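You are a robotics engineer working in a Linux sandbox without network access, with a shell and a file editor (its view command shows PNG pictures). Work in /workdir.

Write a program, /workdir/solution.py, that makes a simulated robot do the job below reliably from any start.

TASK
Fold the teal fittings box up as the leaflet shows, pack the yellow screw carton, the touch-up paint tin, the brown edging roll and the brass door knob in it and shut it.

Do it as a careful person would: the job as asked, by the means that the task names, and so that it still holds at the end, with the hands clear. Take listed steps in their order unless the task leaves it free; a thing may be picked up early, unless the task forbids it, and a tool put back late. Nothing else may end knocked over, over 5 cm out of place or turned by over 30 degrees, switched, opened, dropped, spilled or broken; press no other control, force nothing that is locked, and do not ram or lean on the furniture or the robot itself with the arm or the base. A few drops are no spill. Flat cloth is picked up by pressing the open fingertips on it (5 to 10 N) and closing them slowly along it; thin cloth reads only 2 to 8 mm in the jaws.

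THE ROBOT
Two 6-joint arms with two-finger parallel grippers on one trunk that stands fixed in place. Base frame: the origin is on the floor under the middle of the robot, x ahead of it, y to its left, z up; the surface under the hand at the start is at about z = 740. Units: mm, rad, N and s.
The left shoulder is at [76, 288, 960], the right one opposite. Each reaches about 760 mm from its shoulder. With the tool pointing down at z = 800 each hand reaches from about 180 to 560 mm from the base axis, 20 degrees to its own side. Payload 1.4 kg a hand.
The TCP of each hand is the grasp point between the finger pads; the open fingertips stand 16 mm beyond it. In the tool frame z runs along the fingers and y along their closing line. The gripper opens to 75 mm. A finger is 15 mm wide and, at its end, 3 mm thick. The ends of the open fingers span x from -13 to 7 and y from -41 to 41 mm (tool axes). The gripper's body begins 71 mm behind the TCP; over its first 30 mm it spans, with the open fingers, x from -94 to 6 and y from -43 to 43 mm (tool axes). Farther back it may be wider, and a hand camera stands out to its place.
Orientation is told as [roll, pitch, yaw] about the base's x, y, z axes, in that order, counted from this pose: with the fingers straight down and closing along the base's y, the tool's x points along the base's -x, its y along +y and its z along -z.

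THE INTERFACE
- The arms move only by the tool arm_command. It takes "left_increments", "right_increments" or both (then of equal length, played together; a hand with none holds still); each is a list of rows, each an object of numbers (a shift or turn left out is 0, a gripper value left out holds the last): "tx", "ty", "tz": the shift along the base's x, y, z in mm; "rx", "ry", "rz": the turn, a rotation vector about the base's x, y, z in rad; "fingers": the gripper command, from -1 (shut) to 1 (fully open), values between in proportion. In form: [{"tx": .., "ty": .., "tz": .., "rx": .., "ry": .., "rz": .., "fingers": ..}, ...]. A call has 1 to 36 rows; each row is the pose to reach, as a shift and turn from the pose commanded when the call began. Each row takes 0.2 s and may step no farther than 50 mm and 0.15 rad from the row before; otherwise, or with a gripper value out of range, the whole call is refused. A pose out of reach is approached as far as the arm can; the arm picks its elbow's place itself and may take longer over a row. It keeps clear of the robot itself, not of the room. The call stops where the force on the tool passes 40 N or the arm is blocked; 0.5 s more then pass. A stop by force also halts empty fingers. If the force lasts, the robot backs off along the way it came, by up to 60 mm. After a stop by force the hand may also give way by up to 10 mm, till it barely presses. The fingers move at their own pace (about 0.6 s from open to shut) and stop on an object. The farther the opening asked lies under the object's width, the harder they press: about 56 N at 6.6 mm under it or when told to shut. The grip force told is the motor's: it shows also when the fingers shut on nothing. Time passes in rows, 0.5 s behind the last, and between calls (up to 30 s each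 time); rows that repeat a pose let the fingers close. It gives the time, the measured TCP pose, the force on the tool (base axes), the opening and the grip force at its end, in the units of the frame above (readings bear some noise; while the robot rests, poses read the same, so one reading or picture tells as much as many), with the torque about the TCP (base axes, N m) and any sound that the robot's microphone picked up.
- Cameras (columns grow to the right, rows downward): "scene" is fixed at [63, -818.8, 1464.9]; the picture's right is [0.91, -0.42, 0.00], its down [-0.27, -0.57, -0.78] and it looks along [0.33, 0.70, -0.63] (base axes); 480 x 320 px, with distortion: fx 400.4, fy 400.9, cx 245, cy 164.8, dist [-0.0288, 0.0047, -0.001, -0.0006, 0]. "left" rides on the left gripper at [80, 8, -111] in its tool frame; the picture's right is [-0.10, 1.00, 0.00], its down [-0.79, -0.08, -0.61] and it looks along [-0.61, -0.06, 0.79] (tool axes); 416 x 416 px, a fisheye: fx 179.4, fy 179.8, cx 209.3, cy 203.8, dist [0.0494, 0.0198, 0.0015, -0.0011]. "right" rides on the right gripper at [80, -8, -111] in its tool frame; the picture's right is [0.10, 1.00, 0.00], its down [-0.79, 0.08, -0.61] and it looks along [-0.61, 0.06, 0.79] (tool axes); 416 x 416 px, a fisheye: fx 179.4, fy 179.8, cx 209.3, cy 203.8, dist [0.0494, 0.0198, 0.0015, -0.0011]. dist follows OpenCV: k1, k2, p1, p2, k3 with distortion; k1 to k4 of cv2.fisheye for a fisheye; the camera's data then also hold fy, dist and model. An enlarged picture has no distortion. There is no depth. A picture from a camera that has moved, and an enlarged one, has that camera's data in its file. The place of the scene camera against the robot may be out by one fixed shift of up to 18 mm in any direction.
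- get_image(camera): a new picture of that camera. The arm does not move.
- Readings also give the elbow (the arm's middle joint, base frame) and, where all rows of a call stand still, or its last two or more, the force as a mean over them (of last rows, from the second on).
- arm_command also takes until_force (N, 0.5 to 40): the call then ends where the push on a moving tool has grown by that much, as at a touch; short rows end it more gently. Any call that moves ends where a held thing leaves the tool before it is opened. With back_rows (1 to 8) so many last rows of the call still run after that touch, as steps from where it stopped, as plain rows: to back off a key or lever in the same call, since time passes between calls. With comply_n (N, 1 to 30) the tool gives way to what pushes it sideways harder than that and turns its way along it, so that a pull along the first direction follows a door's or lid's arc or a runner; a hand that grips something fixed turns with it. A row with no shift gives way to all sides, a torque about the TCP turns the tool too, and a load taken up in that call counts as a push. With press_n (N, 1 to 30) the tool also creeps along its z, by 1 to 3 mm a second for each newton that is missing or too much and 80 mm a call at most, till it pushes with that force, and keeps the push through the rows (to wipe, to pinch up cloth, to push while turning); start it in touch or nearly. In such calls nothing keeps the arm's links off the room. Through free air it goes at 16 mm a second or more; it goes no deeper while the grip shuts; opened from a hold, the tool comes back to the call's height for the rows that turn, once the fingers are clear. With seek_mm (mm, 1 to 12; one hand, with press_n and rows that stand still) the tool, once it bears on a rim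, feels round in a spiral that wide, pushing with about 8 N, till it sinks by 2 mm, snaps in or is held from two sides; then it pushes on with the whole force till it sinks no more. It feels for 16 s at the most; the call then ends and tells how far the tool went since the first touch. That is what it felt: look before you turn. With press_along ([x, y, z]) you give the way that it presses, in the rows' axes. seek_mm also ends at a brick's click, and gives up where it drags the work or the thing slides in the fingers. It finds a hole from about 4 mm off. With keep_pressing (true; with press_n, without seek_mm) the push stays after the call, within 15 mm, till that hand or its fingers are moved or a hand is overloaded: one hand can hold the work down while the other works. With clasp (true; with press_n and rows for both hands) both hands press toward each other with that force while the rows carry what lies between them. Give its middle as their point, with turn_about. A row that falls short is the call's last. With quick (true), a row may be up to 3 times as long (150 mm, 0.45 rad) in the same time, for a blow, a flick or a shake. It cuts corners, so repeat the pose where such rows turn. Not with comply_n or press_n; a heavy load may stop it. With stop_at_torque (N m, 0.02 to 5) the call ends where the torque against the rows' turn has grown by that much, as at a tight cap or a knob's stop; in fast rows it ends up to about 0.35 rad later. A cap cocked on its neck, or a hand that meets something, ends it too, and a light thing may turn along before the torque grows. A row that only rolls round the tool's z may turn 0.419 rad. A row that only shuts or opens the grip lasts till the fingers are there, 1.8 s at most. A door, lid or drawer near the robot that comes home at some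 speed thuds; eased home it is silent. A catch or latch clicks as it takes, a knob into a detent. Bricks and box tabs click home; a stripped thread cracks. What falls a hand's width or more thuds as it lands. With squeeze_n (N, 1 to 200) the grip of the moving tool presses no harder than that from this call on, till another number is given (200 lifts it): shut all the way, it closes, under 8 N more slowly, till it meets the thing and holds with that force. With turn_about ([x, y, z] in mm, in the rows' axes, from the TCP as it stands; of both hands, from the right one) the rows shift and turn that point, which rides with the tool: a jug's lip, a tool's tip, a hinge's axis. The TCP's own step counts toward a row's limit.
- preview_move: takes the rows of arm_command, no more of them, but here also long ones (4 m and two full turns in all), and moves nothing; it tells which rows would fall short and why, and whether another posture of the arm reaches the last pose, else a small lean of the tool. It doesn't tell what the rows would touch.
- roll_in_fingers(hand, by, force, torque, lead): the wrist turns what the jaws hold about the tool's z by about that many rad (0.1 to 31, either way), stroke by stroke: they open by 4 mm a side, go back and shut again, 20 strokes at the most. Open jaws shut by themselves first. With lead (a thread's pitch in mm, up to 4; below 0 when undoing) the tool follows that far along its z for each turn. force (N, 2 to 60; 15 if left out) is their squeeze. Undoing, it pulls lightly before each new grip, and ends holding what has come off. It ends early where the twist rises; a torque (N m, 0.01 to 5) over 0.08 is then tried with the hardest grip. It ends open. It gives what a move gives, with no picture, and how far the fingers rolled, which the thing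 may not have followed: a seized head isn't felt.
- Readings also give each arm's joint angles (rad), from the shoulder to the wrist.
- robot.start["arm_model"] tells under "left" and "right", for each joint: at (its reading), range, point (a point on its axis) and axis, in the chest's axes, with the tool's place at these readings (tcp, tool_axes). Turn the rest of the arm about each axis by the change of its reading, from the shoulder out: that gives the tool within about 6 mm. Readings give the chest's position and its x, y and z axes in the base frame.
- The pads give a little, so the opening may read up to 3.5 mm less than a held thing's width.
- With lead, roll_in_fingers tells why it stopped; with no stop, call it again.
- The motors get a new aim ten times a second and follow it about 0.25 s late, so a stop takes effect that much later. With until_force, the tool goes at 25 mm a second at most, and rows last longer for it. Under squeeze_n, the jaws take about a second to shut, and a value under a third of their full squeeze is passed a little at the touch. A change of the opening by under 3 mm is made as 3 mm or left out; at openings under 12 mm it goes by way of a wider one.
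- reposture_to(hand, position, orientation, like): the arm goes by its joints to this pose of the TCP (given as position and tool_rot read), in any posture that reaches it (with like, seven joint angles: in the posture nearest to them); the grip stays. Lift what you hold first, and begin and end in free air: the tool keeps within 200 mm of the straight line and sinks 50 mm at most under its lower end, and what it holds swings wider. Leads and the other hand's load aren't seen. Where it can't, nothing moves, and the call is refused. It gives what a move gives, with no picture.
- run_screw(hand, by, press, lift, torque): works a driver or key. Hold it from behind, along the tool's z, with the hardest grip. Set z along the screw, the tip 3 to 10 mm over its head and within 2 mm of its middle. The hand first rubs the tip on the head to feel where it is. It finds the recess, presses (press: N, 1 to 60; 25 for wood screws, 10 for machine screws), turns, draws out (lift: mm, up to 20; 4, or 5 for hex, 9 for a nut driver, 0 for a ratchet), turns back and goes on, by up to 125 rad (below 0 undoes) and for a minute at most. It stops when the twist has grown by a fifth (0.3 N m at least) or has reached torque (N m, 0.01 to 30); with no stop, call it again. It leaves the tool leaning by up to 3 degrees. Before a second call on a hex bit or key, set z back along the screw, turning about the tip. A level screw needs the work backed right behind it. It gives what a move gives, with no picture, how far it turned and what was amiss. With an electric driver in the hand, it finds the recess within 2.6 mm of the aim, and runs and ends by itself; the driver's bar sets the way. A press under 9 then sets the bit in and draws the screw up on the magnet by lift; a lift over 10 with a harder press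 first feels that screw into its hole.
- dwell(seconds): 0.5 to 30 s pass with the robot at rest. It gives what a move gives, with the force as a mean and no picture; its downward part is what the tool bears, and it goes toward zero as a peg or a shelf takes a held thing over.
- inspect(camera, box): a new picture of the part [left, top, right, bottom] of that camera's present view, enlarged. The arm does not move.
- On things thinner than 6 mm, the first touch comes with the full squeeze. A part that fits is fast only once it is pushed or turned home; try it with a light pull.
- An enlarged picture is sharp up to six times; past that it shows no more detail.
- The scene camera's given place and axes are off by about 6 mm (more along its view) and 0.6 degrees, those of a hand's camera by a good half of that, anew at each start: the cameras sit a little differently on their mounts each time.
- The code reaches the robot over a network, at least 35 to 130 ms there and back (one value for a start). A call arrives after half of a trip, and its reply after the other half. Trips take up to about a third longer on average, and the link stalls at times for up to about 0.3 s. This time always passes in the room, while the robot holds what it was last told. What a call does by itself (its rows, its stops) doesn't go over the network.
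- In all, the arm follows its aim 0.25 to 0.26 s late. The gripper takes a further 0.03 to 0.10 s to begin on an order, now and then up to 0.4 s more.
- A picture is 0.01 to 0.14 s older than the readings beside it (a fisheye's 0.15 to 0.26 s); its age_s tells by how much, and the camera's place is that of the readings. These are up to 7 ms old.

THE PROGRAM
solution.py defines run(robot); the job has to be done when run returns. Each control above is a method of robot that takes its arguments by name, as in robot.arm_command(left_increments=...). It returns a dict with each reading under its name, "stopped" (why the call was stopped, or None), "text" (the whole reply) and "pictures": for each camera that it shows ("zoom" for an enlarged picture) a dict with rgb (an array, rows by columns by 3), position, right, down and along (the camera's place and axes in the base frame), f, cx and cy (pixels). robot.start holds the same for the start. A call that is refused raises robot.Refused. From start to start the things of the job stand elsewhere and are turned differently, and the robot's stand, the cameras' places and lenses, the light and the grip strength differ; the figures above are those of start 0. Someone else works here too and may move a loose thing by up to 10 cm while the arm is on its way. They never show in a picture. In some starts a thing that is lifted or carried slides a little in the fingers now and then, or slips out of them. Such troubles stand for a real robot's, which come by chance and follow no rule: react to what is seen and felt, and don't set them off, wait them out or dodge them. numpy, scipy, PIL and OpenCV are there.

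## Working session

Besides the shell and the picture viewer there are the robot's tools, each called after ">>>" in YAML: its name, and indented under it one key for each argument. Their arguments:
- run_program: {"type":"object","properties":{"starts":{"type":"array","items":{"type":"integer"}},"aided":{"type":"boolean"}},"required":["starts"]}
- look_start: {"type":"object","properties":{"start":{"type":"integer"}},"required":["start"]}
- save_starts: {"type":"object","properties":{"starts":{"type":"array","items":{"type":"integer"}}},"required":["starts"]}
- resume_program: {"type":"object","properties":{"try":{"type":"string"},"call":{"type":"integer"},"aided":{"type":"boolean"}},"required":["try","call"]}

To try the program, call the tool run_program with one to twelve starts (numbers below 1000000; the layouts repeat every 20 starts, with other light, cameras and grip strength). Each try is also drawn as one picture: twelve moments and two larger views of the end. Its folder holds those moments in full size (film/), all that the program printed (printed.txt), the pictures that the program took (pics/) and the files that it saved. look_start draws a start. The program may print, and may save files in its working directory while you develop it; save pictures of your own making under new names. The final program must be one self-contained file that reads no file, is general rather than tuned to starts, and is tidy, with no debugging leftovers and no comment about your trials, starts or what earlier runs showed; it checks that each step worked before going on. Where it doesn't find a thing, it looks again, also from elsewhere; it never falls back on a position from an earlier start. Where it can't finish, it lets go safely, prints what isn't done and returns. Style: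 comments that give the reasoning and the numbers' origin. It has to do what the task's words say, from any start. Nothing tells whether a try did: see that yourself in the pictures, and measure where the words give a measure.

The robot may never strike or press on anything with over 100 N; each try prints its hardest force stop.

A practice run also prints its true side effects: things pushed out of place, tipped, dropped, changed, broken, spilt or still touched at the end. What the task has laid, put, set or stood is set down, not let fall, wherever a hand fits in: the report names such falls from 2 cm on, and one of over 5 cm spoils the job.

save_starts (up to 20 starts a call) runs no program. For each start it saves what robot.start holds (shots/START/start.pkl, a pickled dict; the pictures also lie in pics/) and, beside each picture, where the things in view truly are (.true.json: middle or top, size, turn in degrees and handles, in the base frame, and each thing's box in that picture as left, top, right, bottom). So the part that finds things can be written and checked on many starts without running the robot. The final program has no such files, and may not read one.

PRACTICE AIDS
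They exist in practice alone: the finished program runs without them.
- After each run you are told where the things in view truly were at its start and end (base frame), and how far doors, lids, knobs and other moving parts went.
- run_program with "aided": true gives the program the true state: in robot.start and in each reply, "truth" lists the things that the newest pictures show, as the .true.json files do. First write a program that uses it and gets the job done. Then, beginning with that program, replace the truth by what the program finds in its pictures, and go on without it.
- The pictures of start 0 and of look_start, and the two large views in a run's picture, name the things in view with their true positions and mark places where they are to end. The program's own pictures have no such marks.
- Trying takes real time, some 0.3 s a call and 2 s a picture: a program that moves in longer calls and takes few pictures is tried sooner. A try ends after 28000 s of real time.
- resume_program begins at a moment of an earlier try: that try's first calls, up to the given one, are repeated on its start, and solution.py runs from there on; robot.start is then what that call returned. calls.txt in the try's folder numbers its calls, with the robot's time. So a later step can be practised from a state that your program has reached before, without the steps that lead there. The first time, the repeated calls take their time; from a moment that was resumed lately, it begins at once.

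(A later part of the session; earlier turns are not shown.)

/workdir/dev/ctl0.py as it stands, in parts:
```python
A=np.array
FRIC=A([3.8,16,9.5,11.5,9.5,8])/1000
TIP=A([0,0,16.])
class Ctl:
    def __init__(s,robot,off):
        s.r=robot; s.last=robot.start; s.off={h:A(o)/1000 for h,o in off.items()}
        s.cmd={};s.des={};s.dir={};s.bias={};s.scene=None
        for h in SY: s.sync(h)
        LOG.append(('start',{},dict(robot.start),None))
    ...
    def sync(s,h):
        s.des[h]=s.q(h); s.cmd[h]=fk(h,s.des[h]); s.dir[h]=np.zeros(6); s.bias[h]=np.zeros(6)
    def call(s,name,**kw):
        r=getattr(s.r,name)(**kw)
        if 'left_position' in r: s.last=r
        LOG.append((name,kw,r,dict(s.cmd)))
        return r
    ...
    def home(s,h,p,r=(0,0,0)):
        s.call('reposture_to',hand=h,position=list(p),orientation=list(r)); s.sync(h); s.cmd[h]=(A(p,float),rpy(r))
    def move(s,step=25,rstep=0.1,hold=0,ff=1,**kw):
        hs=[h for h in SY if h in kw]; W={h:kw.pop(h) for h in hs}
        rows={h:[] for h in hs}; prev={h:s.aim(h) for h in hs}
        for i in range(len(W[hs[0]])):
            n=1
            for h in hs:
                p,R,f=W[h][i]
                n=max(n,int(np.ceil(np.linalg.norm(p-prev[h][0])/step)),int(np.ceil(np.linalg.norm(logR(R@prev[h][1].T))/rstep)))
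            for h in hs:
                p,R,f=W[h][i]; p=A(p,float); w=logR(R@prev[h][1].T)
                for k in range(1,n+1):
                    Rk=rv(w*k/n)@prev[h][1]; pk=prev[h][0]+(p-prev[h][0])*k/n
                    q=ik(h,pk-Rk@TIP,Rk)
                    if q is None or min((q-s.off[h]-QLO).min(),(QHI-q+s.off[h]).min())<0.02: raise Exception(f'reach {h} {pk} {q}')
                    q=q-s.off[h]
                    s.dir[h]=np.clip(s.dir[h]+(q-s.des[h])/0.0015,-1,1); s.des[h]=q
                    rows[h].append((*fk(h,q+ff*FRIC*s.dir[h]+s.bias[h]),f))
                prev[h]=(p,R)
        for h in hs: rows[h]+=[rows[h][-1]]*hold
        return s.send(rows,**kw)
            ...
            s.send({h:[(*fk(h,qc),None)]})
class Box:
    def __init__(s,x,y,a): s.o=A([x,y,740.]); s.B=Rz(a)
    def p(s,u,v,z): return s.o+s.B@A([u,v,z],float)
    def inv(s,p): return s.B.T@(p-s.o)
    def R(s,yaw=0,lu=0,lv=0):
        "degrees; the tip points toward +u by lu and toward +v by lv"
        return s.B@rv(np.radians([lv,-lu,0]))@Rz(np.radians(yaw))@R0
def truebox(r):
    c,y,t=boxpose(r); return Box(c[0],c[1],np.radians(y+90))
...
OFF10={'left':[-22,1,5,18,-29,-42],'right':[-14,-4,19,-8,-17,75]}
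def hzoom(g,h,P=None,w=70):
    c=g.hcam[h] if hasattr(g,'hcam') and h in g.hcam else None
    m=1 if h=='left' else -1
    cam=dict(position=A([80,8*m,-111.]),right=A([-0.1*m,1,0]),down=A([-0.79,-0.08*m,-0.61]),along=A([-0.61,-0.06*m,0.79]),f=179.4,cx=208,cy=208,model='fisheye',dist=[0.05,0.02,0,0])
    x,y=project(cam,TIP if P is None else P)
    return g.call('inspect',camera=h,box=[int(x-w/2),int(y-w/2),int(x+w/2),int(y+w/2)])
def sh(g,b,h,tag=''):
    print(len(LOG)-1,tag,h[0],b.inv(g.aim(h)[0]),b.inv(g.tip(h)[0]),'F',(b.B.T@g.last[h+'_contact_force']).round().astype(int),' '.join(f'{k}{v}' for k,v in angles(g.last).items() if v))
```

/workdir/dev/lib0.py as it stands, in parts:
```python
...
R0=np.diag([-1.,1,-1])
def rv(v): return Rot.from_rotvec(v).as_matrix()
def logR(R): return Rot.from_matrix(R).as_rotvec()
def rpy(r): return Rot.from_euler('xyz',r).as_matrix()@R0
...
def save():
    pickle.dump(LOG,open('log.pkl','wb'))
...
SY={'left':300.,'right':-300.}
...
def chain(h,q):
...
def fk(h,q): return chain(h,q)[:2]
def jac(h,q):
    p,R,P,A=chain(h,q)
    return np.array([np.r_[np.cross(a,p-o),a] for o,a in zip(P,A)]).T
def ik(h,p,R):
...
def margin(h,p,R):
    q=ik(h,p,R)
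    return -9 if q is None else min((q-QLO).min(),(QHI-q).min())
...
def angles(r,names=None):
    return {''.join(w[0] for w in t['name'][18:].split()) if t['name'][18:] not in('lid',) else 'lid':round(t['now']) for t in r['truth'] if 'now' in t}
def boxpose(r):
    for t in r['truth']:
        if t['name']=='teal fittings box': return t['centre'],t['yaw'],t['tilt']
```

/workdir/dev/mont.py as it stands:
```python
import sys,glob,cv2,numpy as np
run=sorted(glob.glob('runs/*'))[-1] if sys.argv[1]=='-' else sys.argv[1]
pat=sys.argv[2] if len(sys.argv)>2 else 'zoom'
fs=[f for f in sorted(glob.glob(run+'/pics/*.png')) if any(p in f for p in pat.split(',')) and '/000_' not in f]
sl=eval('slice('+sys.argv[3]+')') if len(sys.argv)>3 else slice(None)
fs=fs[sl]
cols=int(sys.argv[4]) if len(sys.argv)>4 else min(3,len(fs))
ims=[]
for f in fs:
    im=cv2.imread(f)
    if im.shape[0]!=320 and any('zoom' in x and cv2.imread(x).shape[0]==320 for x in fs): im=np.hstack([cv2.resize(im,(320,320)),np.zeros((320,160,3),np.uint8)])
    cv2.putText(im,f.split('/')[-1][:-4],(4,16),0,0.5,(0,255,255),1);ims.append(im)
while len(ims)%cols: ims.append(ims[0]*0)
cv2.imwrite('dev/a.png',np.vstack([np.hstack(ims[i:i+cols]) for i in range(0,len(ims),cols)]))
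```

>>> run_program:
  starts: [10]
  aided: true

```text
start 10: the program ran to its end; ended at 62 s after 44 calls; force stops 0; side effects: spares is still touched; picture: runs/008_start10/film.png
truly, at the start (base frame, mm): teal fittings box middle [431.0, -42.0, 741.0], turned -97.0 degrees; yellow screw carton middle [265.0, 130.0, 752.0], turned -71.0 degrees; teal fittings box inside top [432.0, -42.0, 743.0], turned -97.0 degrees; touch-up paint tin middle [520.0, 223.0, 755.0], turned 151.0 degrees; brown edging roll middle [305.0, -261.0, 751.0], turned -140.0 degrees; brass door knob middle [456.0, -322.0, 753.0], turned -138.0 degrees; teal fittings box left front ear middle [345.0, 91.0, 742.0], turned to 0.0 degrees (shut 90.0, open 0.0); teal fittings box right front ear middle [314.0, -149.0, 741.0], turned to -0.0 degrees (shut 90.0, open 0.0); teal fittings box right side middle [415.0, -162.0, 741.0], turned to 0.0 degrees (shut 90.0, open 0.0); teal fittings box wall top middle [304.0, -26.0, 741.0], turned to -0.0 degrees (shut 90.0, open 0.0); teal fittings box inner wall middle [277.0, -22.0, 741.0], turned to -0.0 degrees (shut 90.0, open 0.0); teal fittings box front wall middle [331.0, -29.0, 741.0], turned to -0.0 degrees (shut 90.0, open 0.0); teal fittings box left side middle [446.0, 78.0, 741.0], turned to 0.0 degrees (shut 90.0, open 0.0); teal fittings box right back ear middle [515.0, -174.0, 742.0], turned to 0.0 degrees (shut 90.0, open 0.0); teal fittings box left back ear middle [545.0, 65.0, 741.0], turned to 0.0 degrees (shut 90.0, open 0.0); teal fittings box back wall middle [531.0, -55.0, 741.0], turned to -0.0 degrees (shut 90.0, open 0.0)
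truly, at the end (base frame, mm): teal fittings box middle [432.0, -44.0, 741.0], turned -97.0 degrees; yellow screw carton middle [265.0, 130.0, 752.0], turned -71.0 degrees; teal fittings box inside top [434.0, -44.0, 743.0], turned -97.0 degrees; touch-up paint tin middle [520.0, 223.0, 755.0], turned 151.0 degrees; brown edging roll middle [305.0, -261.0, 751.0], turned -140.0 degrees; brass door knob middle [456.0, -322.0, 753.0], turned -138.0 degrees; teal fittings box right side middle [417.0, -164.0, 742.0], turned to 0.5 degrees (shut 90.0, open 0.0); teal fittings box left side middle [447.0, 76.0, 742.0], turned to 0.0 degrees (shut 90.0, open 0.0); teal fittings box front wall middle [332.0, -32.0, 741.0], turned to 0.0 degrees (shut 90.0, open 0.0); teal fittings box back wall middle [532.0, -56.0, 741.0], turned to 0.0 degrees (shut 90.0, open 0.0); teal fittings box right back ear middle [517.0, -176.0, 742.0], turned to 0.1 degrees (shut 90.0, open 0.0); teal fittings box right front ear middle [316.0, -151.0, 742.0], turned to 0.0 degrees (shut 90.0, open 0.0); teal fittings box wall top middle [305.0, -28.0, 742.0], turned to -0.0 degrees (shut 90.0, open 0.0); teal fittings box left front ear middle [345.0, 88.0, 742.0], turned to 0.0 degrees (shut 90.0, open 0.0); teal fittings box left back ear middle [546.0, 63.0, 742.0], turned to 0.0 degrees (shut 90.0, open 0.0); teal fittings box inner wall middle [278.0, -25.0, 742.0], turned to -0.0 degrees (shut 90.0, open 0.0)
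truly, parts that move: teal fittings box left front ear turns from 90 (shut) to 0 (open) degrees: 0 at the start, 0 to 0 on the way, 0 at the end; teal fittings box right front ear turns from 90 (shut) to 0 (open) degrees: -0 at the start, -0 to -0 on the way, 0 at the end; teal fittings box right side turns from 90 (shut) to 0 (open) degrees: 0 at the start, 0 to 6.1 on the way, 0.5 at the end; teal fittings box wall top turns from 90 (shut) to 0 (open) degrees: -0 at the start, -0 to -0 on the way, -0 at the end; teal fittings box inner wall turns from 90 (shut) to 0 (open) degrees: -0 at the start, -0 to -0 on the way, -0 at the end; teal fittings box front wall turns from 90 (shut) to 0 (open) degrees: -0 at the start, -0 to -0 on the way, 0 at the end; teal fittings box left side turns from 90 (shut) to 0 (open) degrees: 0 at the start, 0 to 0 on the way, 0 at the end; teal fittings box right back ear turns from 90 (shut) to 0 (open) degrees: 0 at the start, 0 to 0.1 on the way, 0.1 at the end
4  l [ -0.  20. -35.] [-1.1 18.5  2.5] F [-8  8 19] 
6 closed25 r [  -0. -158.  -10.] [  -2. -158.   -3.] F [-2 -1  8] 
7 [0. 0. 0.] r [   0. -125.   -8.] [  -2.2 -153.7   -2.6] F [ -4 -12  12] 
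9  r [   0. -125.   -2.] [  -1.3 -143.2   -1.8] F [ 2 -4  2] 
10  r [   0. -125.    4.] [  -1.3 -143.3   -1.3] F [ 5 -4 -2] 
11  r [   0. -125.   10.] [  -3.1 -132.2    7.4] F [ 2  0 -2] rs1
12  r [   0. -125.   16.] [  -1.  -130.1   12.9] F [ 0  0 -2] rs1
13  r [   0. -125.   22.] [   1.1 -129.5   19. ] F [ 3  0 -4] rs1
([431.0, -43.0, 741.0], -97.0, 0)
16 closed0 r [  -0. -158.  -10.] [  -1.4 -158.2   -3.3] F [-2 -1  7] rs1
17 [0. 0. 0.] r [   0. -125.   -8.] [  -3.3 -144.9   -2.6] F [-4 -6  4] rs1
19  r [  -0. -125.   -2.] [  -2.9 -144.9   -0.7] F [-2 -5 -1] rs2
20  r [   0. -125.    4.] [  -3.  -144.9    0.2] F [ 1 -3 -2] rs3
21  r [  -0. -125.   10.] [  -3.  -144.7    3.6] F [ 0 -4 -3] rs6
22  r [   0. -125.   16.] [   1.3 -129.7   15. ] F [ 1  1 -3] rs1
23  r [   0. -125.   22.] [   2.8 -127.6   22.6] F [ 3  1 -2] rs1
([432.0, -43.0, 741.0], -97.0, 0)
26 open30 r [  -0.  -125.5    8.8] [  -2.2 -126.4   16.8] F [-1 -1  6] rs1
27 [ 4. 32. 19.] r [ -0.  -92.5  10.8] [  -0.3 -120.4   13.9] F [ -4 -10  10] rs1
29  r [ -0.  -92.5  16.8] [  -2.2 -108.6   15.8] F [ 0 -3 -1] 
30  r [ -0.  -92.5  22.8] [  -2.1 -108.6   16.2] F [ 1 -3 -2] 
31  r [ -0.  -92.5  28.8] [ -2.7 -98.8  24.7] F [ 1  0 -2] 
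32  r [ -0.  -92.5  34.8] [ -0.2 -96.7  31. ] F [ 1 -1 -2] 
33  r [  0.  -92.5  40.8] [  0.4 -96.5  37.2] F [ 0  0 -2] 
([432.0, -44.0, 741.0], -97.0, 0)
36 open8 r [   0.  -120.9   -4.8] [  -2.3 -120.9    2.3] F [0 0 7] 
37 [ 5. 37.  5.] r [ -0.  -87.9  -2.8] [  -4.6 -105.6    0. ] F [-5 -5  5] 
39  r [  0.  -87.9   3.2] [  -4.1 -105.7    1.1] F [-1 -2 -2] 
40  r [ -0.  -87.9   9.2] [  -4.  -105.3    2.6] F [-1 -4 -3] rs2
41  r [  0.  -87.9  15.2] [  -3.8 -105.6    6.3] F [ 3  0 -4] rs6
42  r [ -0.  -87.9  21.2] [ -0.7 -94.   18.7] F [ 0  0 -2] 
43  r [  0.  -87.9  27.2] [  1.2 -92.9  25.3] F [ 1  0 -2] 
([432.0, -44.0, 741.0], -97.0, 0)
```

```bash
cd /workdir; head -12 $(ls -d runs/* | tail -1)/printed.txt; python3 dev/mont.py - zoom 0,99 4
```

```text
4  l [ -0.  20. -35.] [-1.1 18.5  2.5] F [-8  8 19] 
6 closed25 r [  -0. -158.  -10.] [  -2. -158.   -3.] F [-2 -1  8] 
7 [0. 0. 0.] r [   0. -125.   -8.] [  -2.2 -153.7   -2.6] F [ -4 -12  12] 
9  r [   0. -125.   -2.] [  -1.3 -143.2   -1.8] F [ 2 -4  2] 
10  r [   0. -125.    4.] [  -1.3 -143.3   -1.3] F [ 5 -4 -2] 
11  r [   0. -125.   10.] [  -3.1 -132.2    7.4] F [ 2  0 -2] rs1
12  r [   0. -125.   16.] [  -1.  -130.1   12.9] F [ 0  0 -2] rs1
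13  r [   0. -125.   22.] [   1.1 -129.5   19. ] F [ 3  0 -4] rs1
([431.0, -43.0, 741.0], -97.0, 0)
16 closed0 r [  -0. -158.  -10.] [  -1.4 -158.2   -3.3] F [-2 -1  7] rs1
17 [0. 0. 0.] r [   0. -125.   -8.] [  -3.3 -144.9   -2.6] F [-4 -6  4] rs1
19  r [  -0. -125.   -2.] [  -2.9 -144.9   -0.7] F [-2 -5 -1] rs2
```

View /workdir/dev/a.png

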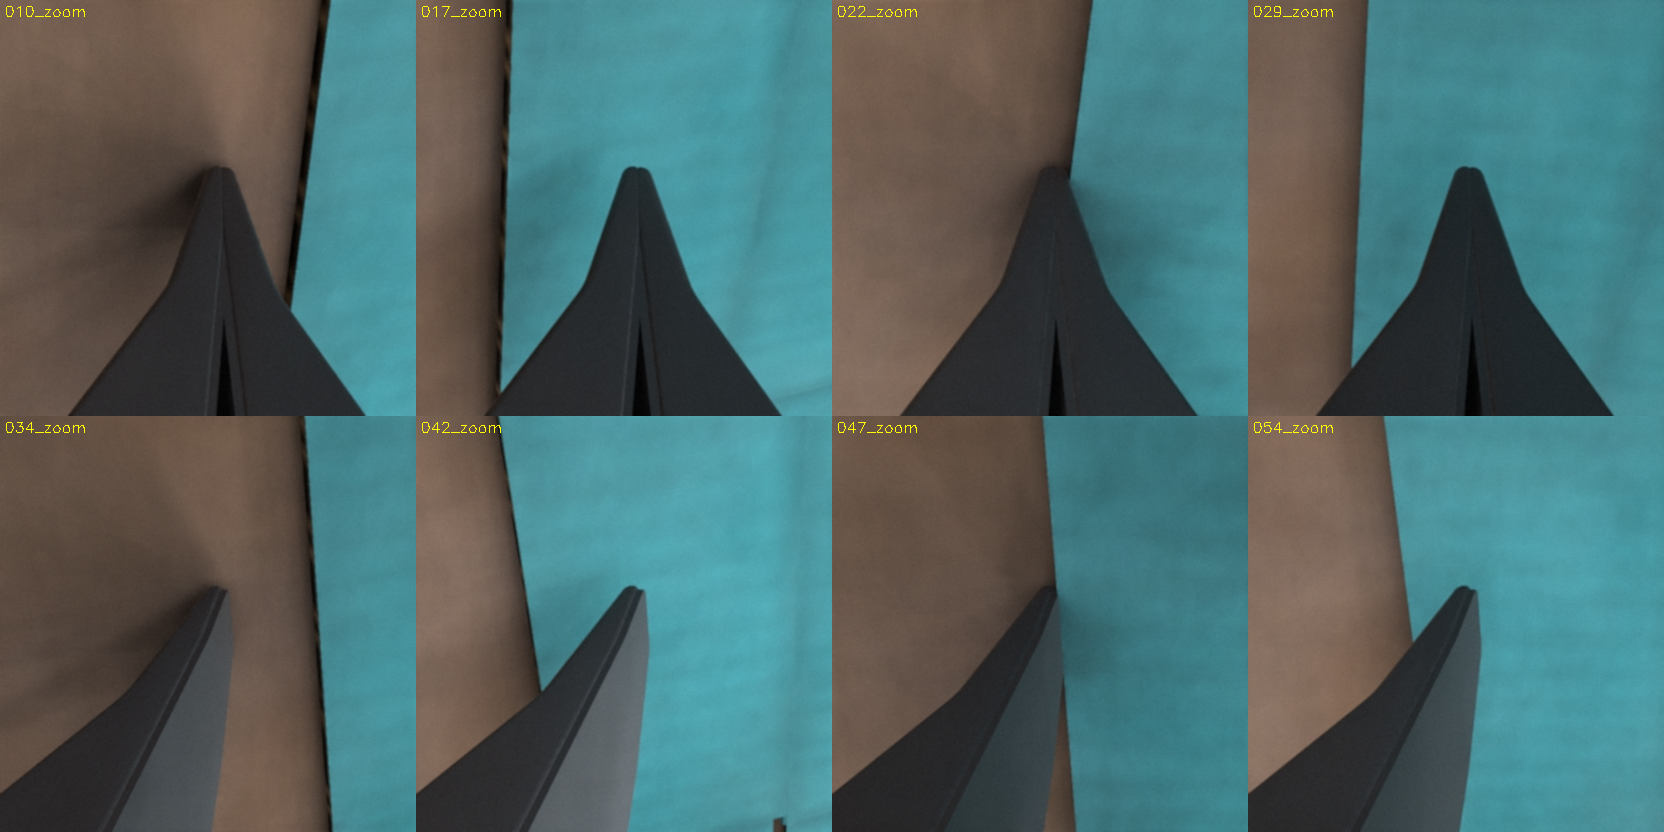

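```bash
cd /workdir; cat > dev/e4.py <<'E'
def run(robot):
    g=Ctl(robot,OFF10); g.scene=robot.start['pictures']['scene']; b=truebox(robot.start)
    try:
        g.home('left',[330,150,900]); g.home('right',[330,-250,900])
        RL=b.R(0,15,-20); RR=b.R(0,0,0)
        g.move(left=[(b.p(0,40,30),RL,-1)],right=[(b.p(0,-158,30),RR,-1)])
        g.move(left=[(b.p(0,40,-35),RL,None)],step=6); sh(g,b,'left')
        for name,lean,push,st in(('a',-10,30,3),('b',0,30,6),('c',-18,35,3)):
            RR=b.R(0,0,lean)
            def go(*W,**k):
                g.move(right=[(b.p(0,v,z),RR,-1) for v,z in W],**k)
            go((-158,30)); go((-153,-6),step=6)
            go((-146+push,-6),step=4); sh(g,b,'right',name)
            go((-146+push,14),step=st); sh(g,b,'right')
            go((-146+push,20),step=st); sh(g,b,'right')
            go((-144+push,26),step=st); sh(g,b,'right')
            go((-160,26),step=8); sh(g,b,'right')
            print(boxpose(g.last))
            if angles(g.last).get('rs',0)>6: break
        else: return
        RR=b.R(0,0,30)
        go((-160,10),(-155,-3),(-132,-3),step=5); sh(g,b,'right','under')
        for a in(30,60,90,120):
            go(*[(-96.5-36*np.cos(t)-4*np.sin(t),1.5+36*np.sin(t)-4*np.cos(t)) for t in np.radians(np.arange(10,a+1,10))],step=8); sh(g,b,'right',a)
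            go(*[(-96.5-36*np.cos(t)-4*np.sin(t),1.5+36*np.sin(t)-4*np.cos(t)) for t in np.radians(np.arange(a,9,-10))],step=8); sh(g,b,'right','back')
        for t in(2,8,20):
            g.call('dwell',seconds=t); sh(g,b,'right',t)
    finally: save()
E
cat dev/lib0.py dev/ctl0.py dev/e4.py > solution.py
```

```text
(no output)
```

>>> run_program:
  starts: [10]
  aided: true

```text
start 10: the program ran to its end; ended at 43 s after 25 calls; force stops 0; side effects: spares is still touched; picture: runs/009_start10/film.png
truly, at the start (base frame, mm): teal fittings box middle [431.0, -42.0, 741.0], turned -97.0 degrees; yellow screw carton middle [265.0, 130.0, 752.0], turned -71.0 degrees; teal fittings box inside top [432.0, -42.0, 743.0], turned -97.0 degrees; touch-up paint tin middle [520.0, 223.0, 755.0], turned 151.0 degrees; brown edging roll middle [305.0, -261.0, 751.0], turned -140.0 degrees; brass door knob middle [456.0, -322.0, 753.0], turned -138.0 degrees; teal fittings box left front ear middle [345.0, 91.0, 742.0], turned to 0.0 degrees (shut 90.0, open 0.0); teal fittings box right front ear middle [314.0, -149.0, 741.0], turned to -0.0 degrees (shut 90.0, open 0.0); teal fittings box right side middle [415.0, -162.0, 741.0], turned to 0.0 degrees (shut 90.0, open 0.0); teal fittings box wall top middle [304.0, -26.0, 741.0], turned to -0.0 degrees (shut 90.0, open 0.0); teal fittings box inner wall middle [277.0, -22.0, 741.0], turned to -0.0 degrees (shut 90.0, open 0.0); teal fittings box front wall middle [331.0, -29.0, 741.0], turned to -0.0 degrees (shut 90.0, open 0.0); teal fittings box left side middle [446.0, 78.0, 741.0], turned to 0.0 degrees (shut 90.0, open 0.0); teal fittings box right back ear middle [515.0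, -174.0, 742.0], turned to 0.0 degrees (shut 90.0, open 0.0); teal fittings box left back ear middle [545.0, 65.0, 741.0], turned to 0.0 degrees (shut 90.0, open 0.0); teal fittings box back wall middle [531.0, -55.0, 741.0], turned to -0.0 degrees (shut 90.0, open 0.0)
truly, at the end (base frame, mm): teal fittings box middle [435.0, -47.0, 741.0], turned -97.0 degrees; yellow screw carton middle [265.0, 130.0, 752.0], turned -71.0 degrees; teal fittings box inside top [437.0, -48.0, 743.0], turned -97.0 degrees; brown edging roll middle [305.0, -261.0, 751.0], turned -140.0 degrees; brass door knob middle [456.0, -322.0, 753.0], turned -138.0 degrees; teal fittings box right side middle [421.0, -167.0, 742.0], turned to 0.4 degrees (shut 90.0, open 0.0); teal fittings box left side middle [449.0, 73.0, 742.0], turned to 0.1 degrees (shut 90.0, open 0.0); teal fittings box right front ear middle [320.0, -155.0, 742.0], turned to 0.0 degrees (shut 90.0, open 0.0); teal fittings box front wall middle [335.0, -36.0, 742.0], turned to 0.0 degrees (shut 90.0, open 0.0); teal fittings box back wall middle [535.0, -59.0, 741.0], turned to 0.0 degrees (shut 90.0, open 0.0); teal fittings box right back ear middle [521.0, -178.0, 742.0], turned to 0.1 degrees (shut 90.0, open 0.0); teal fittings box left front ear middle [347.0, 84.0, 742.0], turned to 0.0 degrees (shut 90.0, open 0.0); teal fittings box left back ear middle [548.0, 61.0, 742.0], turned to 0.1 degrees (shut 90.0, open 0.0); teal fittings box wall top middle [308.0, -33.0, 742.0], turned to -0.0 degrees (shut 90.0, open 0.0); teal fittings box inner wall middle [281.0, -30.0, 742.0], turned to -0.0 degrees (shut 90.0, open 0.0); teal fittings box lid middle [630.0, -70.0, 742.0], turned to -0.0 degrees (shut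 90.0, open 0.0)
truly, parts that move: teal fittings box left front ear turns from 90 (shut) to 0 (open) degrees: 0 at the start, 0 to 0 on the way, 0 at the end; teal fittings box right front ear turns from 90 (shut) to 0 (open) degrees: -0 at the start, -0 to -0 on the way, 0 at the end; teal fittings box right side turns from 90 (shut) to 0 (open) degrees: 0 at the start, 0 to 9.2 on the way, 0.4 at the end; teal fittings box wall top turns from 90 (shut) to 0 (open) degrees: -0 at the start, -0 to -0 on the way, -0 at the end; teal fittings box inner wall turns from 90 (shut) to 0 (open) degrees: -0 at the start, -0 to -0 on the way, -0 at the end; teal fittings box front wall turns from 90 (shut) to 0 (open) degrees: -0 at the start, -0 to -0 on the way, 0 at the end; teal fittings box left side turns from 90 (shut) to 0 (open) degrees: 0 at the start, 0 to 0.1 on the way, 0.1 at the end; teal fittings box right back ear turns from 90 (shut) to 0 (open) degrees: 0 at the start, 0 to 0.1 on the way, 0.1 at the end
4  l [ -0.  40. -35.] [ 1.2 37.1  2.1] F [-10   9  20] 
7 a r [   0. -116.   -6.] [  -1.7 -147.2   -1.5] F [-3 -9  2] 
8  r [   0. -116.   14.] [  -8.1 -123.1   10.7] F [ 0  1 -3] 
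9  r [   0. -116.   20.] [  -3.6 -117.8   19.5] F [ 3  1 -2] 
10  r [   0. -114.   26.] [  -0.6 -115.9   24.8] F [-1 -1 -3] 
11  r [   0. -160.   26.] [   0.6 -162.    23.9] F [ 6  5 -2] 
([434.0, -46.0, 741.0], -97.0, 0)
14 b r [  -0. -116.   -6.] [  -1.8 -146.8   -2.4] F [-4 -9  3] 
15  r [  -0. -116.   14.] [  -1.5 -146.8    6.5] F [ 1 -6 -5] rs9
16  r [  -0. -116.   20.] [  -5.5 -123.4   16.5] F [ 0  1 -2] 
17  r [  -0. -114.   26.] [  -0.2 -117.5   24.4] F [ 1 -1 -2] 
18  r [   0. -160.   26.] [  -1.8 -161.5   24.5] F [ 4  2 -1] 
([434.0, -47.0, 741.0], -97.0, 0)
21 c r [  -0. -111.   -6.] [  -2.2 -148.1   -0.9] F [ -3 -12   1] 
22  r [  -0. -111.   14.] [  -6.4 -116.1   16.7] F [ 1  0 -2] 
23  r [   0. -111.   20.] [  -4.4 -112.9   19.1] F [-3 -2 -3] 
24  r [   0. -109.   26.] [  -0.2 -110.    23.8] F [ 1  1 -1] 
25  r [  -0. -160.   26.] [  -2.  -159.9   25.1] F [ 4  2 -2] 
([435.0, -47.0, 741.0], -97.0, 0)
```

```bash
cd /workdir; cat > dev/t9.py <<'E'
import sys,json;sys.path.insert(0,'dev')
from lib0 import *
np.set_printoptions(precision=2)
for h in SY:
  E=[];T=[]
  for run in('007_start10','008_start10','009_start10'):
    L=pickle.load(open(f'runs/{run}/log.pkl','rb'))
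    for i,(n,kw,r,cmd) in enumerate(L):
        if n!='arm_command': continue
        q=ik(h,np.array(r[h+'_position']),rpy(r[h+'_tool_rot']))
        qc=ik(h,*cmd[h]);J=jac(h,q);J[:3]/=1000
        e=qc-q;t=-J.T@np.r_[r[h+'_contact_force'],r[h+'_moment']]
        E.append(e);T.append(t)
        if abs(e).max()>0.06 and h+'_increments' in kw: print(h[0],run[:3],i,(e*1000).round().astype(int),t,'M',r[h+'_moment'])
  E=np.array(E);T=np.array(T)
  print(h,np.linalg.lstsq(E,T,rcond=None)[0].T.round())
E
python3 dev/t9.py
```

```text
l 008 4 [   8   99   18 -105   11    2] [ 0.82  6.34  0.66 -1.88  0.35  0.07] M [0.22, 0.17, 0.04]
l 009 4 [ 13  98  13 -96  27   1] [ 1.2   6.4   0.13 -1.98  0.61  0.08] M [0.17, 0.1, -0.03]
left [[   5.   -7.   -6.  -11.   27.   24.]
 [ -53.    8.   23.  -52.   41.   25.]
 [-117.  -40.   40.  -45.   53.   88.]
 [ -88.  -35.   22.  -17.   40.   64.]
 [  -5.    9.    0.    5.    6.  -10.]
 [   8.    2.   -4.    0.   -4.   -4.]]
r 008 7 [  48   36    3 -103  -55   30] [ 3.31  2.92 -0.58 -1.71 -0.8   0.32] M [0.01, -0.2, -0.03]
r 008 9 [ 17  -7   2 -46 -63  20] [ 1.75  0.58  0.44  0.04 -0.72  0.17] M [-0.09, 0.07, 0.03]
r 008 10 [ 17 -21   0 -30 -63  20] [ 2.   -0.04  1.2   0.95 -0.91  0.19] M [-0.01, 0.08, 0.02]
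r 008 27 [ 43  41  -7 -92 -64  15] [ 2.89  2.49 -0.57 -1.56 -0.98  0.3 ] M [-0.48, -0.08, 0.02]
r 008 29 [ 12  -3  -5 -44 -63  18] [ 1.02 -0.49 -0.43 -0.21 -0.65  0.1 ] M [-0.2, 0.09, 0.0]
r 008 30 [ 12 -17  -7 -27 -63  18] [ 1.   -0.74 -0.4  -0.   -0.69  0.15] M [-0.15, -0.02, -0.01]
r 009 7 [ 35  15 -12 -46 -85  38] [ 2.38 -0.39 -1.93 -1.6  -1.02  0.45] M [0.09, -0.07, 0.09]
r 009 14 [ 33  23 -14 -44 -91  42] [ 2.36 -0.3  -2.36 -1.95 -1.09  0.49] M [0.05, -0.11, 0.1]
r 009 15 [  29  -34  -19  -14 -100   40] [ 2.12 -1.91 -1.25 -0.03 -1.09  0.28] M [-0.1, -0.12, 0.06]
r 009 21 [ 39   9 -20 -51 -99  38] [ 3.55 -1.45 -2.98 -2.11 -1.31  0.5 ] M [0.06, -0.03, 0.02]
right [[ 69.   4.  14.   7. -10.  -3.]
 [ 18.  19.  55. -13.   5.  -8.]
 [ -1. -15.  87.   3.  -6. -12.]
 [ -2. -26.  45.   7.  -4.  -9.]
 [-17.   1.  -3.  -4.   8.  -2.]
 [  6.   1.  -0.   2.  -0.   7.]]
```

```bash
cd /workdir
python3 - <<'E'
s=open('dev/ctl0.py').read()
s=s.replace("TIP=A([0,0,16.])","TIP=A([0,0,16.]);KP=A([80,80,80,20,10,10.])\ndef tipjac(h,q):\n    p,R,P,X=chain(h,q); p=p+R@TIP\n    return A([np.cross(a,p-o) for o,a in zip(P,X)]).T/1000")
s=s.replace("s.cmd={};","s.cmd={};s.F={};")
s=s.replace("s.bias[h]=np.zeros(6)\n","s.bias[h]=np.zeros(6); s.F[h]=np.zeros(3)\n")
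s=s.replace("""                p,R,f=W[h][i]
                n=max(n,""","""                p,R,f,*F=W[h][i]; F=A(F[0],float) if F else np.zeros(3)
                n=max(n,int(np.ceil(np.linalg.norm(F-s.F[h])/3)),""")
s=s.replace("p,R,f=W[h][i]; p=A(p,float);","p,R,f,*F=W[h][i]; F=A(F[0],float) if F else np.zeros(3); p=A(p,float);")
s=s.replace("rows[h].append((*fk(h,q+ff*FRIC*s.dir[h]+s.bias[h]),f))\n                prev[h]=(p,R)","Fk=s.F[h]+(F-s.F[h])*k/n\n                    rows[h].append((*fk(h,q+ff*FRIC*s.dir[h]+s.bias[h]+tipjac(h,q).T@Fk/KP),f))\n                prev[h]=(p,R); s.F[h]=F")
s=s.replace("class Box:","""    def force(s,h,known=1):
        "force that the tip exerts, from the joints' deflection"
        q=s.q(h); e=ik(h,*s.cmd[h])-q-known*FRIC*s.dir[h]; J=tipjac(h,q); w=1/(FRIC*KP+0.03)
        return np.linalg.lstsq(J.T*w[:,None],KP*e*w,rcond=None)[0]
class Box:
    def d(s,u,v,z): return s.B@A([u,v,z],float)""")
s=s.replace("(b.B.T@g.last[h+'_contact_force']).round().astype(int)","b.B.T@g.force(h)")
open('dev/ctl0.py','w').write(s)
E
cat > dev/e4.py <<'E'
def run(robot):
    g=Ctl(robot,OFF10); g.scene=robot.start['pictures']['scene']; b=truebox(robot.start)
    try:
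        g.home('left',[330,150,900]); g.home('right',[330,-250,900])
        RL=b.R(0,15,-20); RR=b.R(0,0,0)
        g.move(left=[(b.p(0,20,30),RL,-1)],right=[(b.p(142,-122,30),RR,-1)])
        g.move(left=[(b.p(0,20,3),RL,None),(b.p(0,20,3),RL,None,[0,0,-20])],step=6); sh(g,b,'left')
        def go(*W,**k):
            g.move(right=[(b.p(*w[:3]),RR,-1,b.d(*(w[3] if len(w)>3 else (0,0,0)))) for w in W],**k)
        go((140,-122,-2,(0,0,-2)),step=5); sh(g,b,'right')
        go((132,-122,-2,(-3,0,-2)),(132,-122,-2,(-7,0,-1)),step=3); sh(g,b,'right')
        for a in(8,16,24,32,40):
            t=np.radians(a)
            go((78+54*np.cos(t),-122,-2+54*np.sin(t),(-7*np.cos(t),0,-7*np.sin(t))),step=3); sh(g,b,'right',a)
        go((78+54*np.cos(t),-122,-2+54*np.sin(t)),(145,-122,35),step=8); sh(g,b,'right','free')
        print(boxpose(g.last))
        RR=b.R(0,0,30)
        go((130,-160,30),(118,-160,1),step=8); sh(g,b,'right')
        go((118,-130,0),step=5); sh(g,b,'right','under')
        hzoom(g,'right',w=120)
    finally: save()
E
cat dev/lib0.py dev/ctl0.py dev/e4.py > solution.py
```

```text
(no output)
```

>>> run_program:
  starts: [10]
  aided: true

```text
start 10: the program crashed; ended at 2 s after 2 calls; force stops 0; side effects: none; picture: runs/010_start10/film.png
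truly, at the start (base frame, mm): teal fittings box middle [431.0, -42.0, 741.0], turned -97.0 degrees; yellow screw carton middle [265.0, 130.0, 752.0], turned -71.0 degrees; teal fittings box inside top [432.0, -42.0, 743.0], turned -97.0 degrees; touch-up paint tin middle [520.0, 223.0, 755.0], turned 151.0 degrees; brown edging roll middle [305.0, -261.0, 751.0], turned -140.0 degrees; brass door knob middle [456.0, -322.0, 753.0], turned -138.0 degrees; teal fittings box left front ear middle [345.0, 91.0, 742.0], turned to 0.0 degrees (shut 90.0, open 0.0); teal fittings box right front ear middle [314.0, -149.0, 741.0], turned to -0.0 degrees (shut 90.0, open 0.0); teal fittings box right side middle [415.0, -162.0, 741.0], turned to 0.0 degrees (shut 90.0, open 0.0); teal fittings box wall top middle [304.0, -26.0, 741.0], turned to -0.0 degrees (shut 90.0, open 0.0); teal fittings box inner wall middle [277.0, -22.0, 741.0], turned to -0.0 degrees (shut 90.0, open 0.0); teal fittings box front wall middle [331.0, -29.0, 741.0], turned to -0.0 degrees (shut 90.0, open 0.0); teal fittings box left side middle [446.0, 78.0, 741.0], turned to 0.0 degrees (shut 90.0, open 0.0); teal fittings box right back ear middle [515.0, -174.0, 742.0], turned to 0.0 degrees (shut 90.0, open 0.0); teal fittings box left back ear middle [545.0, 65.0, 741.0], turned to 0.0 degrees (shut 90.0, open 0.0); teal fittings box back wall middle [531.0, -55.0, 741.0], turned to -0.0 degrees (shut 90.0, open 0.0)
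truly, at the end (base frame, mm): teal fittings box middle [431.0, -42.0, 741.0], turned -97.0 degrees; yellow screw carton middle [265.0, 130.0, 752.0], turned -71.0 degrees; teal fittings box inside top [432.0, -42.0, 743.0], turned -97.0 degrees; touch-up paint tin middle [520.0, 223.0, 755.0], turned 151.0 degrees; brown edging roll middle [305.0, -261.0, 751.0], turned -140.0 degrees; brass door knob middle [456.0, -322.0, 753.0], turned -138.0 degrees; teal fittings box left front ear middle [345.0, 91.0, 742.0], turned to 0.0 degrees (shut 90.0, open 0.0); teal fittings box right front ear middle [314.0, -149.0, 741.0], turned to -0.0 degrees (shut 90.0, open 0.0); teal fittings box right side middle [415.0, -162.0, 741.0], turned to 0.0 degrees (shut 90.0, open 0.0); teal fittings box left side middle [446.0, 78.0, 741.0], turned to 0.0 degrees (shut 90.0, open 0.0); teal fittings box wall top middle [304.0, -26.0, 741.0], turned to -0.0 degrees (shut 90.0, open 0.0); teal fittings box front wall middle [331.0, -29.0, 741.0], turned to -0.0 degrees (shut 90.0, open 0.0); teal fittings box inner wall middle [277.0, -22.0, 741.0], turned to -0.0 degrees (shut 90.0, open 0.0); teal fittings box right back ear middle [515.0, -174.0, 742.0], turned to 0.0 degrees (shut 90.0, open 0.0); teal fittings box left back ear middle [545.0, 65.0, 741.0], turned to 0.0 degrees (shut 90.0, open 0.0); teal fittings box back wall middle [531.0, -55.0, 741.0], turned to -0.0 degrees (shut 90.0, open 0.0)
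truly, parts that move: teal fittings box left front ear turns from 90 (shut) to 0 (open) degrees: 0 at the start, 0 to 0 on the way, 0 at the end; teal fittings box right front ear turns from 90 (shut) to 0 (open) degrees: -0 at the start, -0 to -0 on the way, -0 at the end; teal fittings box right side turns from 90 (shut) to 0 (open) degrees: 0 at the start, 0 to 0 on the way, 0 at the end; teal fittings box wall top turns from 90 (shut) to 0 (open) degrees: -0 at the start, -0 to -0 on the way, -0 at the end; teal fittings box inner wall turns from 90 (shut) to 0 (open) degrees: -0 at the start, -0 to -0 on the way, -0 at the end; teal fittings box front wall turns from 90 (shut) to 0 (open) degrees: -0 at the start, -0 to -0 on the way, -0 at the end; teal fittings box left side turns from 90 (shut) to 0 (open) degrees: 0 at the start, 0 to 0 on the way, 0 at the end; teal fittings box right back ear turns from 90 (shut) to 0 (open) degrees: 0 at the start, 0 to 0 on the way, 0 at the end
Traceback (most recent call last):
  File "solution.py", line 213, in run
    g.move(left=[(b.p(0,20,30),RL,-1)],right=[(b.p(142,-122,30),RR,-1)])
    ~~~~~~^^^^^^^^^^^^^^^^^^^^^^^^^^^^^^^^^^^^^^^^^^^^^^^^^^^^^^^^^^^^^^
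  File "solution.py", line 149, in move
    if q is None or min((q-s.off[h]-QLO).min(),(QHI-q+s.off[h]).min())<0.02: raise Exception(f'reach {h} {pk} {q}')
                                                                             ^^^^^^^^^^^^^^^^^^^^^^^^^^^^^^^^^^^^^^
Exception: reach right [ 536.2 -186.3  780.5] None
```

```bash
cd /workdir; cat > dev/dry.py <<'E'
"""dry run of solution.py on an ideal robot: python3 dev/dry.py START|RUNDIR:CALL"""
import sys,pickle,json,runpy,io,contextlib,os,numpy as np
sys.path.insert(0,'dev')
from lib0 import *
a=sys.argv[1]
if ':' in a:
    d,i=a.split(':'); L=pickle.load(open(f'runs/{d}/log.pkl','rb')); st=dict(L[0][2]); 
    for e in L[:int(i)+1]:
        if 'left_position' in e[2]: st.update({k:v for k,v in e[2].items() if k!='pictures'})
else:
    st=pickle.load(open(f'shots/{a}/start.pkl','rb'))
    st['truth']=json.load(open(f'shots/{a}/pics/000_scene.true.json'))['things']
class Fake:
    class Refused(Exception): pass
    def __init__(s): s.start=st; s.s=dict(st,text='',stopped=None); s.c={h:(np.array(st[h+'_position']),rpy(st[h+'_tool_rot'])) for h in SY}; s.n=0
    def rep(s):
        s.n+=1
        for h in SY:
            s.s[h+'_position']=list(s.c[h][0]); s.s[h+'_tool_rot']=list(Rot.from_matrix(s.c[h][1]@R0).as_euler('xyz'))
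        return dict(s.s)
    def reposture_to(s,hand,position,orientation,**k): s.c[hand]=(np.array(position,float),rpy(orientation)); return s.rep()
    def arm_command(s,**k):
        for h in SY:
            rows=k.get(h+'_increments')
            if not rows: continue
            assert len(rows)<=36
            p0,Ra=s.c[h]; pp,Rp=p0,Ra
            for r in rows:
                p=p0+[r.get('t'+x,0) for x in 'xyz']; R=rv([r.get('r'+x,0) for x in 'xyz'])@Ra
                if np.linalg.norm(p-pp)>50 or np.linalg.norm(logR(R@Rp.T))>0.15: print('STEP too long',s.n,h,file=sys.stderr)
                if margin(h,p,R)<0: print('CMD out of reach',s.n,h,p,ik(h,p,R),file=sys.stderr)
                pp,Rp=p,R
            s.c[h]=(p,R); s.s['t']+=0.2*len(rows)
        return s.rep()
    def __getattr__(s,n): return lambda **k: s.rep()
f=Fake()
src=os.path.abspath('solution.py'); os.chdir('/tmp')
with contextlib.redirect_stdout(io.StringIO()): runpy.run_path(src)['run'](f)
print('dry ok',f.n,'calls',round(f.s['t']),'s')
E
cat > dev/e4.py <<'E'
def run(robot):
    g=Ctl(robot,OFF10); g.scene=robot.start['pictures']['scene']; b=truebox(robot.start)
    try:
        g.home('left',[330,150,900]); g.home('right',[330,-250,900])
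        RL=b.R(0,15,-20); RR=b.R(90,8,0)
        g.move(left=[(b.p(0,20,30),RL,-1)],right=[(b.p(-144,-117,30),RR,-1)])
        g.move(left=[(b.p(0,20,3),RL,None),(b.p(0,20,3),RL,None,[0,0,-20])],step=6); sh(g,b,'left')
        def go(*W,**k):
            g.move(right=[(b.p(*w[:3]),RR,-1,b.d(*(w[3] if len(w)>3 else (0,0,0)))) for w in W],**k)
        go((-143,-117,-2,(0,0,-2)),step=5); sh(g,b,'right')
        go((-136,-117,-2,(3,0,-2)),(-136,-117,-2,(6,0,-1)),step=3); sh(g,b,'right')
        for a in(8,16,24,32,40):
            t=np.radians(a)
            go((-76-60*np.cos(t),-117,-2+60*np.sin(t),(6*np.cos(t),0,-6*np.sin(t))),step=3); sh(g,b,'right',a)
        go((-76-60*np.cos(t),-117,-2+60*np.sin(t)),(-150,-117,35),step=8); sh(g,b,'right','free')
        print(boxpose(g.last))
        RR=b.R(90,35,0)
        go((-150,-117,0),step=8); sh(g,b,'right')
        go((-120,-117,-1),step=5); sh(g,b,'right','under')
        hzoom(g,'right',w=120)
        for a in(45,70,95,120,145):
            go(*[(-73-42*np.cos(t)-4*np.sin(t),-117,1.5+42*np.sin(t)-4*np.cos(t)) for t in np.radians(np.arange(10,a+1,5))],step=8); sh(g,b,'right',a)
            go(*[(-73-42*np.cos(t)-4*np.sin(t),-117,1.5+42*np.sin(t)-4*np.cos(t)) for t in np.radians(np.arange(a,9,-10))],step=8); sh(g,b,'right','back')
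        for t in(2,8,20):
            g.call('dwell',seconds=t); sh(g,b,'right',t)
    finally: save()
E
cat dev/lib0.py dev/ctl0.py dev/e4.py > solution.py; python3 dev/dry.py 10
```

```text
dry ok 28 calls 45 s
```

>>> run_program:
  starts: [10]
  aided: true

```text
start 10: the program ran to its end; ended at 91 s after 28 calls; force stops 0; side effects: spares is still touched; picture: runs/011_start10/film.png
truly, at the start (base frame, mm): teal fittings box middle [431.0, -42.0, 741.0], turned -97.0 degrees; yellow screw carton middle [265.0, 130.0, 752.0], turned -71.0 degrees; teal fittings box inside top [432.0, -42.0, 743.0], turned -97.0 degrees; touch-up paint tin middle [520.0, 223.0, 755.0], turned 151.0 degrees; brown edging roll middle [305.0, -261.0, 751.0], turned -140.0 degrees; brass door knob middle [456.0, -322.0, 753.0], turned -138.0 degrees; teal fittings box left front ear middle [345.0, 91.0, 742.0], turned to 0.0 degrees (shut 90.0, open 0.0); teal fittings box right front ear middle [314.0, -149.0, 741.0], turned to -0.0 degrees (shut 90.0, open 0.0); teal fittings box right side middle [415.0, -162.0, 741.0], turned to 0.0 degrees (shut 90.0, open 0.0); teal fittings box wall top middle [304.0, -26.0, 741.0], turned to -0.0 degrees (shut 90.0, open 0.0); teal fittings box inner wall middle [277.0, -22.0, 741.0], turned to -0.0 degrees (shut 90.0, open 0.0); teal fittings box front wall middle [331.0, -29.0, 741.0], turned to -0.0 degrees (shut 90.0, open 0.0); teal fittings box left side middle [446.0, 78.0, 741.0], turned to 0.0 degrees (shut 90.0, open 0.0); teal fittings box right back ear middle [515.0, -174.0, 742.0], turned to 0.0 degrees (shut 90.0, open 0.0); teal fittings box left back ear middle [545.0, 65.0, 741.0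], turned to 0.0 degrees (shut 90.0, open 0.0); teal fittings box back wall middle [531.0, -55.0, 741.0], turned to -0.0 degrees (shut 90.0, open 0.0)
truly, at the end (base frame, mm): teal fittings box middle [443.0, -44.0, 741.0], turned -91.0 degrees; yellow screw carton middle [265.0, 130.0, 752.0], turned -71.0 degrees; teal fittings box inside top [445.0, -44.0, 743.0], turned -91.0 degrees; brown edging roll middle [305.0, -261.0, 751.0], turned -140.0 degrees; brass door knob middle [456.0, -322.0, 753.0], turned -138.0 degrees; teal fittings box right front ear middle [340.0, -163.0, 750.0], turned to 16.8 degrees (shut 90.0, open 0.0); teal fittings box left side middle [445.0, 76.0, 742.0], turned to 0.1 degrees (shut 90.0, open 0.0); teal fittings box front wall middle [342.0, -43.0, 741.0], turned to 0.0 degrees (shut 90.0, open 0.0); teal fittings box back wall middle [544.0, -46.0, 741.0], turned to 0.1 degrees (shut 90.0, open 0.0); teal fittings box inner wall middle [288.0, -42.0, 742.0], turned to -0.0 degrees (shut 90.0, open 0.0); teal fittings box wall top middle [315.0, -42.0, 742.0], turned to -0.0 degrees (shut 90.0, open 0.0); teal fittings box left front ear middle [342.0, 78.0, 742.0], turned to 0.0 degrees (shut 90.0, open 0.0); teal fittings box left back ear middle [545.0, 74.0, 742.0], turned to 0.1 degrees (shut 90.0, open 0.0); teal fittings box right side middle [441.0, -165.0, 741.0], turned to 0.0 degrees (shut 90.0, open 0.0); teal fittings box right back ear middle [541.0, -166.0, 742.0], turned to 0.3 degrees (shut 90.0, open 0.0); teal fittings box lid middle [639.0, -48.0, 742.0], turned to -0.0 degrees (shut 90.0, open 0.0)
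truly, parts that move: teal fittings box left front ear turns from 90 (shut) to 0 (open) degrees: 0 at the start, 0 to 0 on the way, 0 at the end; teal fittings box right front ear turns from 90 (shut) to 0 (open) degrees: -0 at the start, -0 to 39.8 on the way, 16.8 at the end; teal fittings box right side turns from 90 (shut) to 0 (open) degrees: 0 at the start, 0 to 0.1 on the way, 0 at the end; teal fittings box wall top turns from 90 (shut) to 0 (open) degrees: -0 at the start, -0 to -0 on the way, -0 at the end; teal fittings box inner wall turns from 90 (shut) to 0 (open) degrees: -0 at the start, -0 to -0 on the way, -0 at the end; teal fittings box front wall turns from 90 (shut) to 0 (open) degrees: -0 at the start, -0 to -0 on the way, 0 at the end; teal fittings box left side turns from 90 (shut) to 0 (open) degrees: 0 at the start, 0 to 0.1 on the way, 0.1 at the end; teal fittings box right back ear turns from 90 (shut) to 0 (open) degrees: 0 at the start, 0 to 0.3 on the way, 0.3 at the end
4  l [ 0. 20.  3.] [-5.4 21.6 -1.2] F [  0.1   0.4 -18.6] 
5  r [-143. -117.   -2.] [-146.5 -121.8   -2. ] F [ 0.4  0.8 -1.2] 
6  r [-136. -117.   -2.] [-135.6 -121.3   -0.9] F [ 6.4  0.9 -2.9] 
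7 8 r [-135.4 -117.     6.4] [-134.3 -121.5    8.7] F [ 6.4  1.1 -3.1] rfe9
8 16 r [-133.7 -117.    14.5] [-133.1 -121.5   15.1] F [ 5.9  0.7 -3.2] rfe15
9 24 r [-130.8 -117.    22.4] [-123.5 -121.7   25.3] F [ 3.4  1.2 -0.8] rfe4
10 32 r [-126.9 -117.    29.8] [-110.2 -112.6   33.5] F [ 0.3 -0.4  1. ] rfe4
11 40 r [-122.  -117.    36.6] [-106.5 -114.9   38.4] F [-0.1 -0.   0.6] rfe4
12 free r [-150. -117.   35.] [-149.6 -118.8   35.1] F [-0.6  0.5  1.7] rfe4
([431.0, -42.0, 741.0], -97.0, 0)
   !! ["right hand out of reach, approached as far as the arm can: row 5 (row 5: the arm would meet the robot's body; short by 4.0 mm and 0.052 rad)"]
13  r [-150. -117.   -0.] [-151.3 -122.7    1.8] F [-6.1  3.7 12. ] rfe4
14 under r [-120. -117.   -1.] [-134.8 -118.6    0. ] F [ 8.8  2.5 -3.4] rfe1
16 45 r [-105.5 -117.    28.4] [-123.6 -123.    22.4] F [4.1 3.5 6. ] rfe23
17 back r [-114.6 -117.     8.5] [-128.5 -123.5    2.6] F [-0.5  3.6 11.1] rfe4
18 70 r [ -91.1 -117.    39.6] [-111.4 -125.6   35.7] F [8.5 4.2 0.2] rfe38
19 back r [-115.1 -117.     4.9] [-125.5 -125.2    2.4] F [-0.4  4.1  8.9] rfe3
20 95 r [ -73.3 -117.    43.7] [ -95.3 -130.8   38.4] F [ 9.2  4.7 -0.5] rfe40
21 back r [-114.6 -117.     8.5] [-117.1 -119.9    9.8] F [-3.7  2.7  9.1] rfe17
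22 120 r [ -55.5 -117.    39.9] [ -56.5 -118.5   42.3] F [-1.5  2.5  6.5] rfe17
23 back r [-115.1 -117.     4.9] [-117.9 -120.1    6. ] F [-2.7  2.9  8. ] rfe17
24 145 r [ -40.9 -117.    28.9] [ -42.4 -119.    31. ] F [-0.8  2.4  5.7] rfe17
25 back r [-114.6 -117.     8.5] [-116.4 -119.9    9.9] F [-3.4  3.1  8.9] rfe17
26 2 r [-114.6 -117.     8.5] [-116.5 -120.1    9.9] F [-3.1  3.1  8.5] rfe17
27 8 r [-114.6 -117.     8.5] [-116.7 -120.3    9.6] F [-3.1  3.1  8.4] rfe17
28 20 r [-114.6 -117.     8.5] [-117.5 -120.7    8.9] F [-2.4  2.9  7.6] rfe17
```

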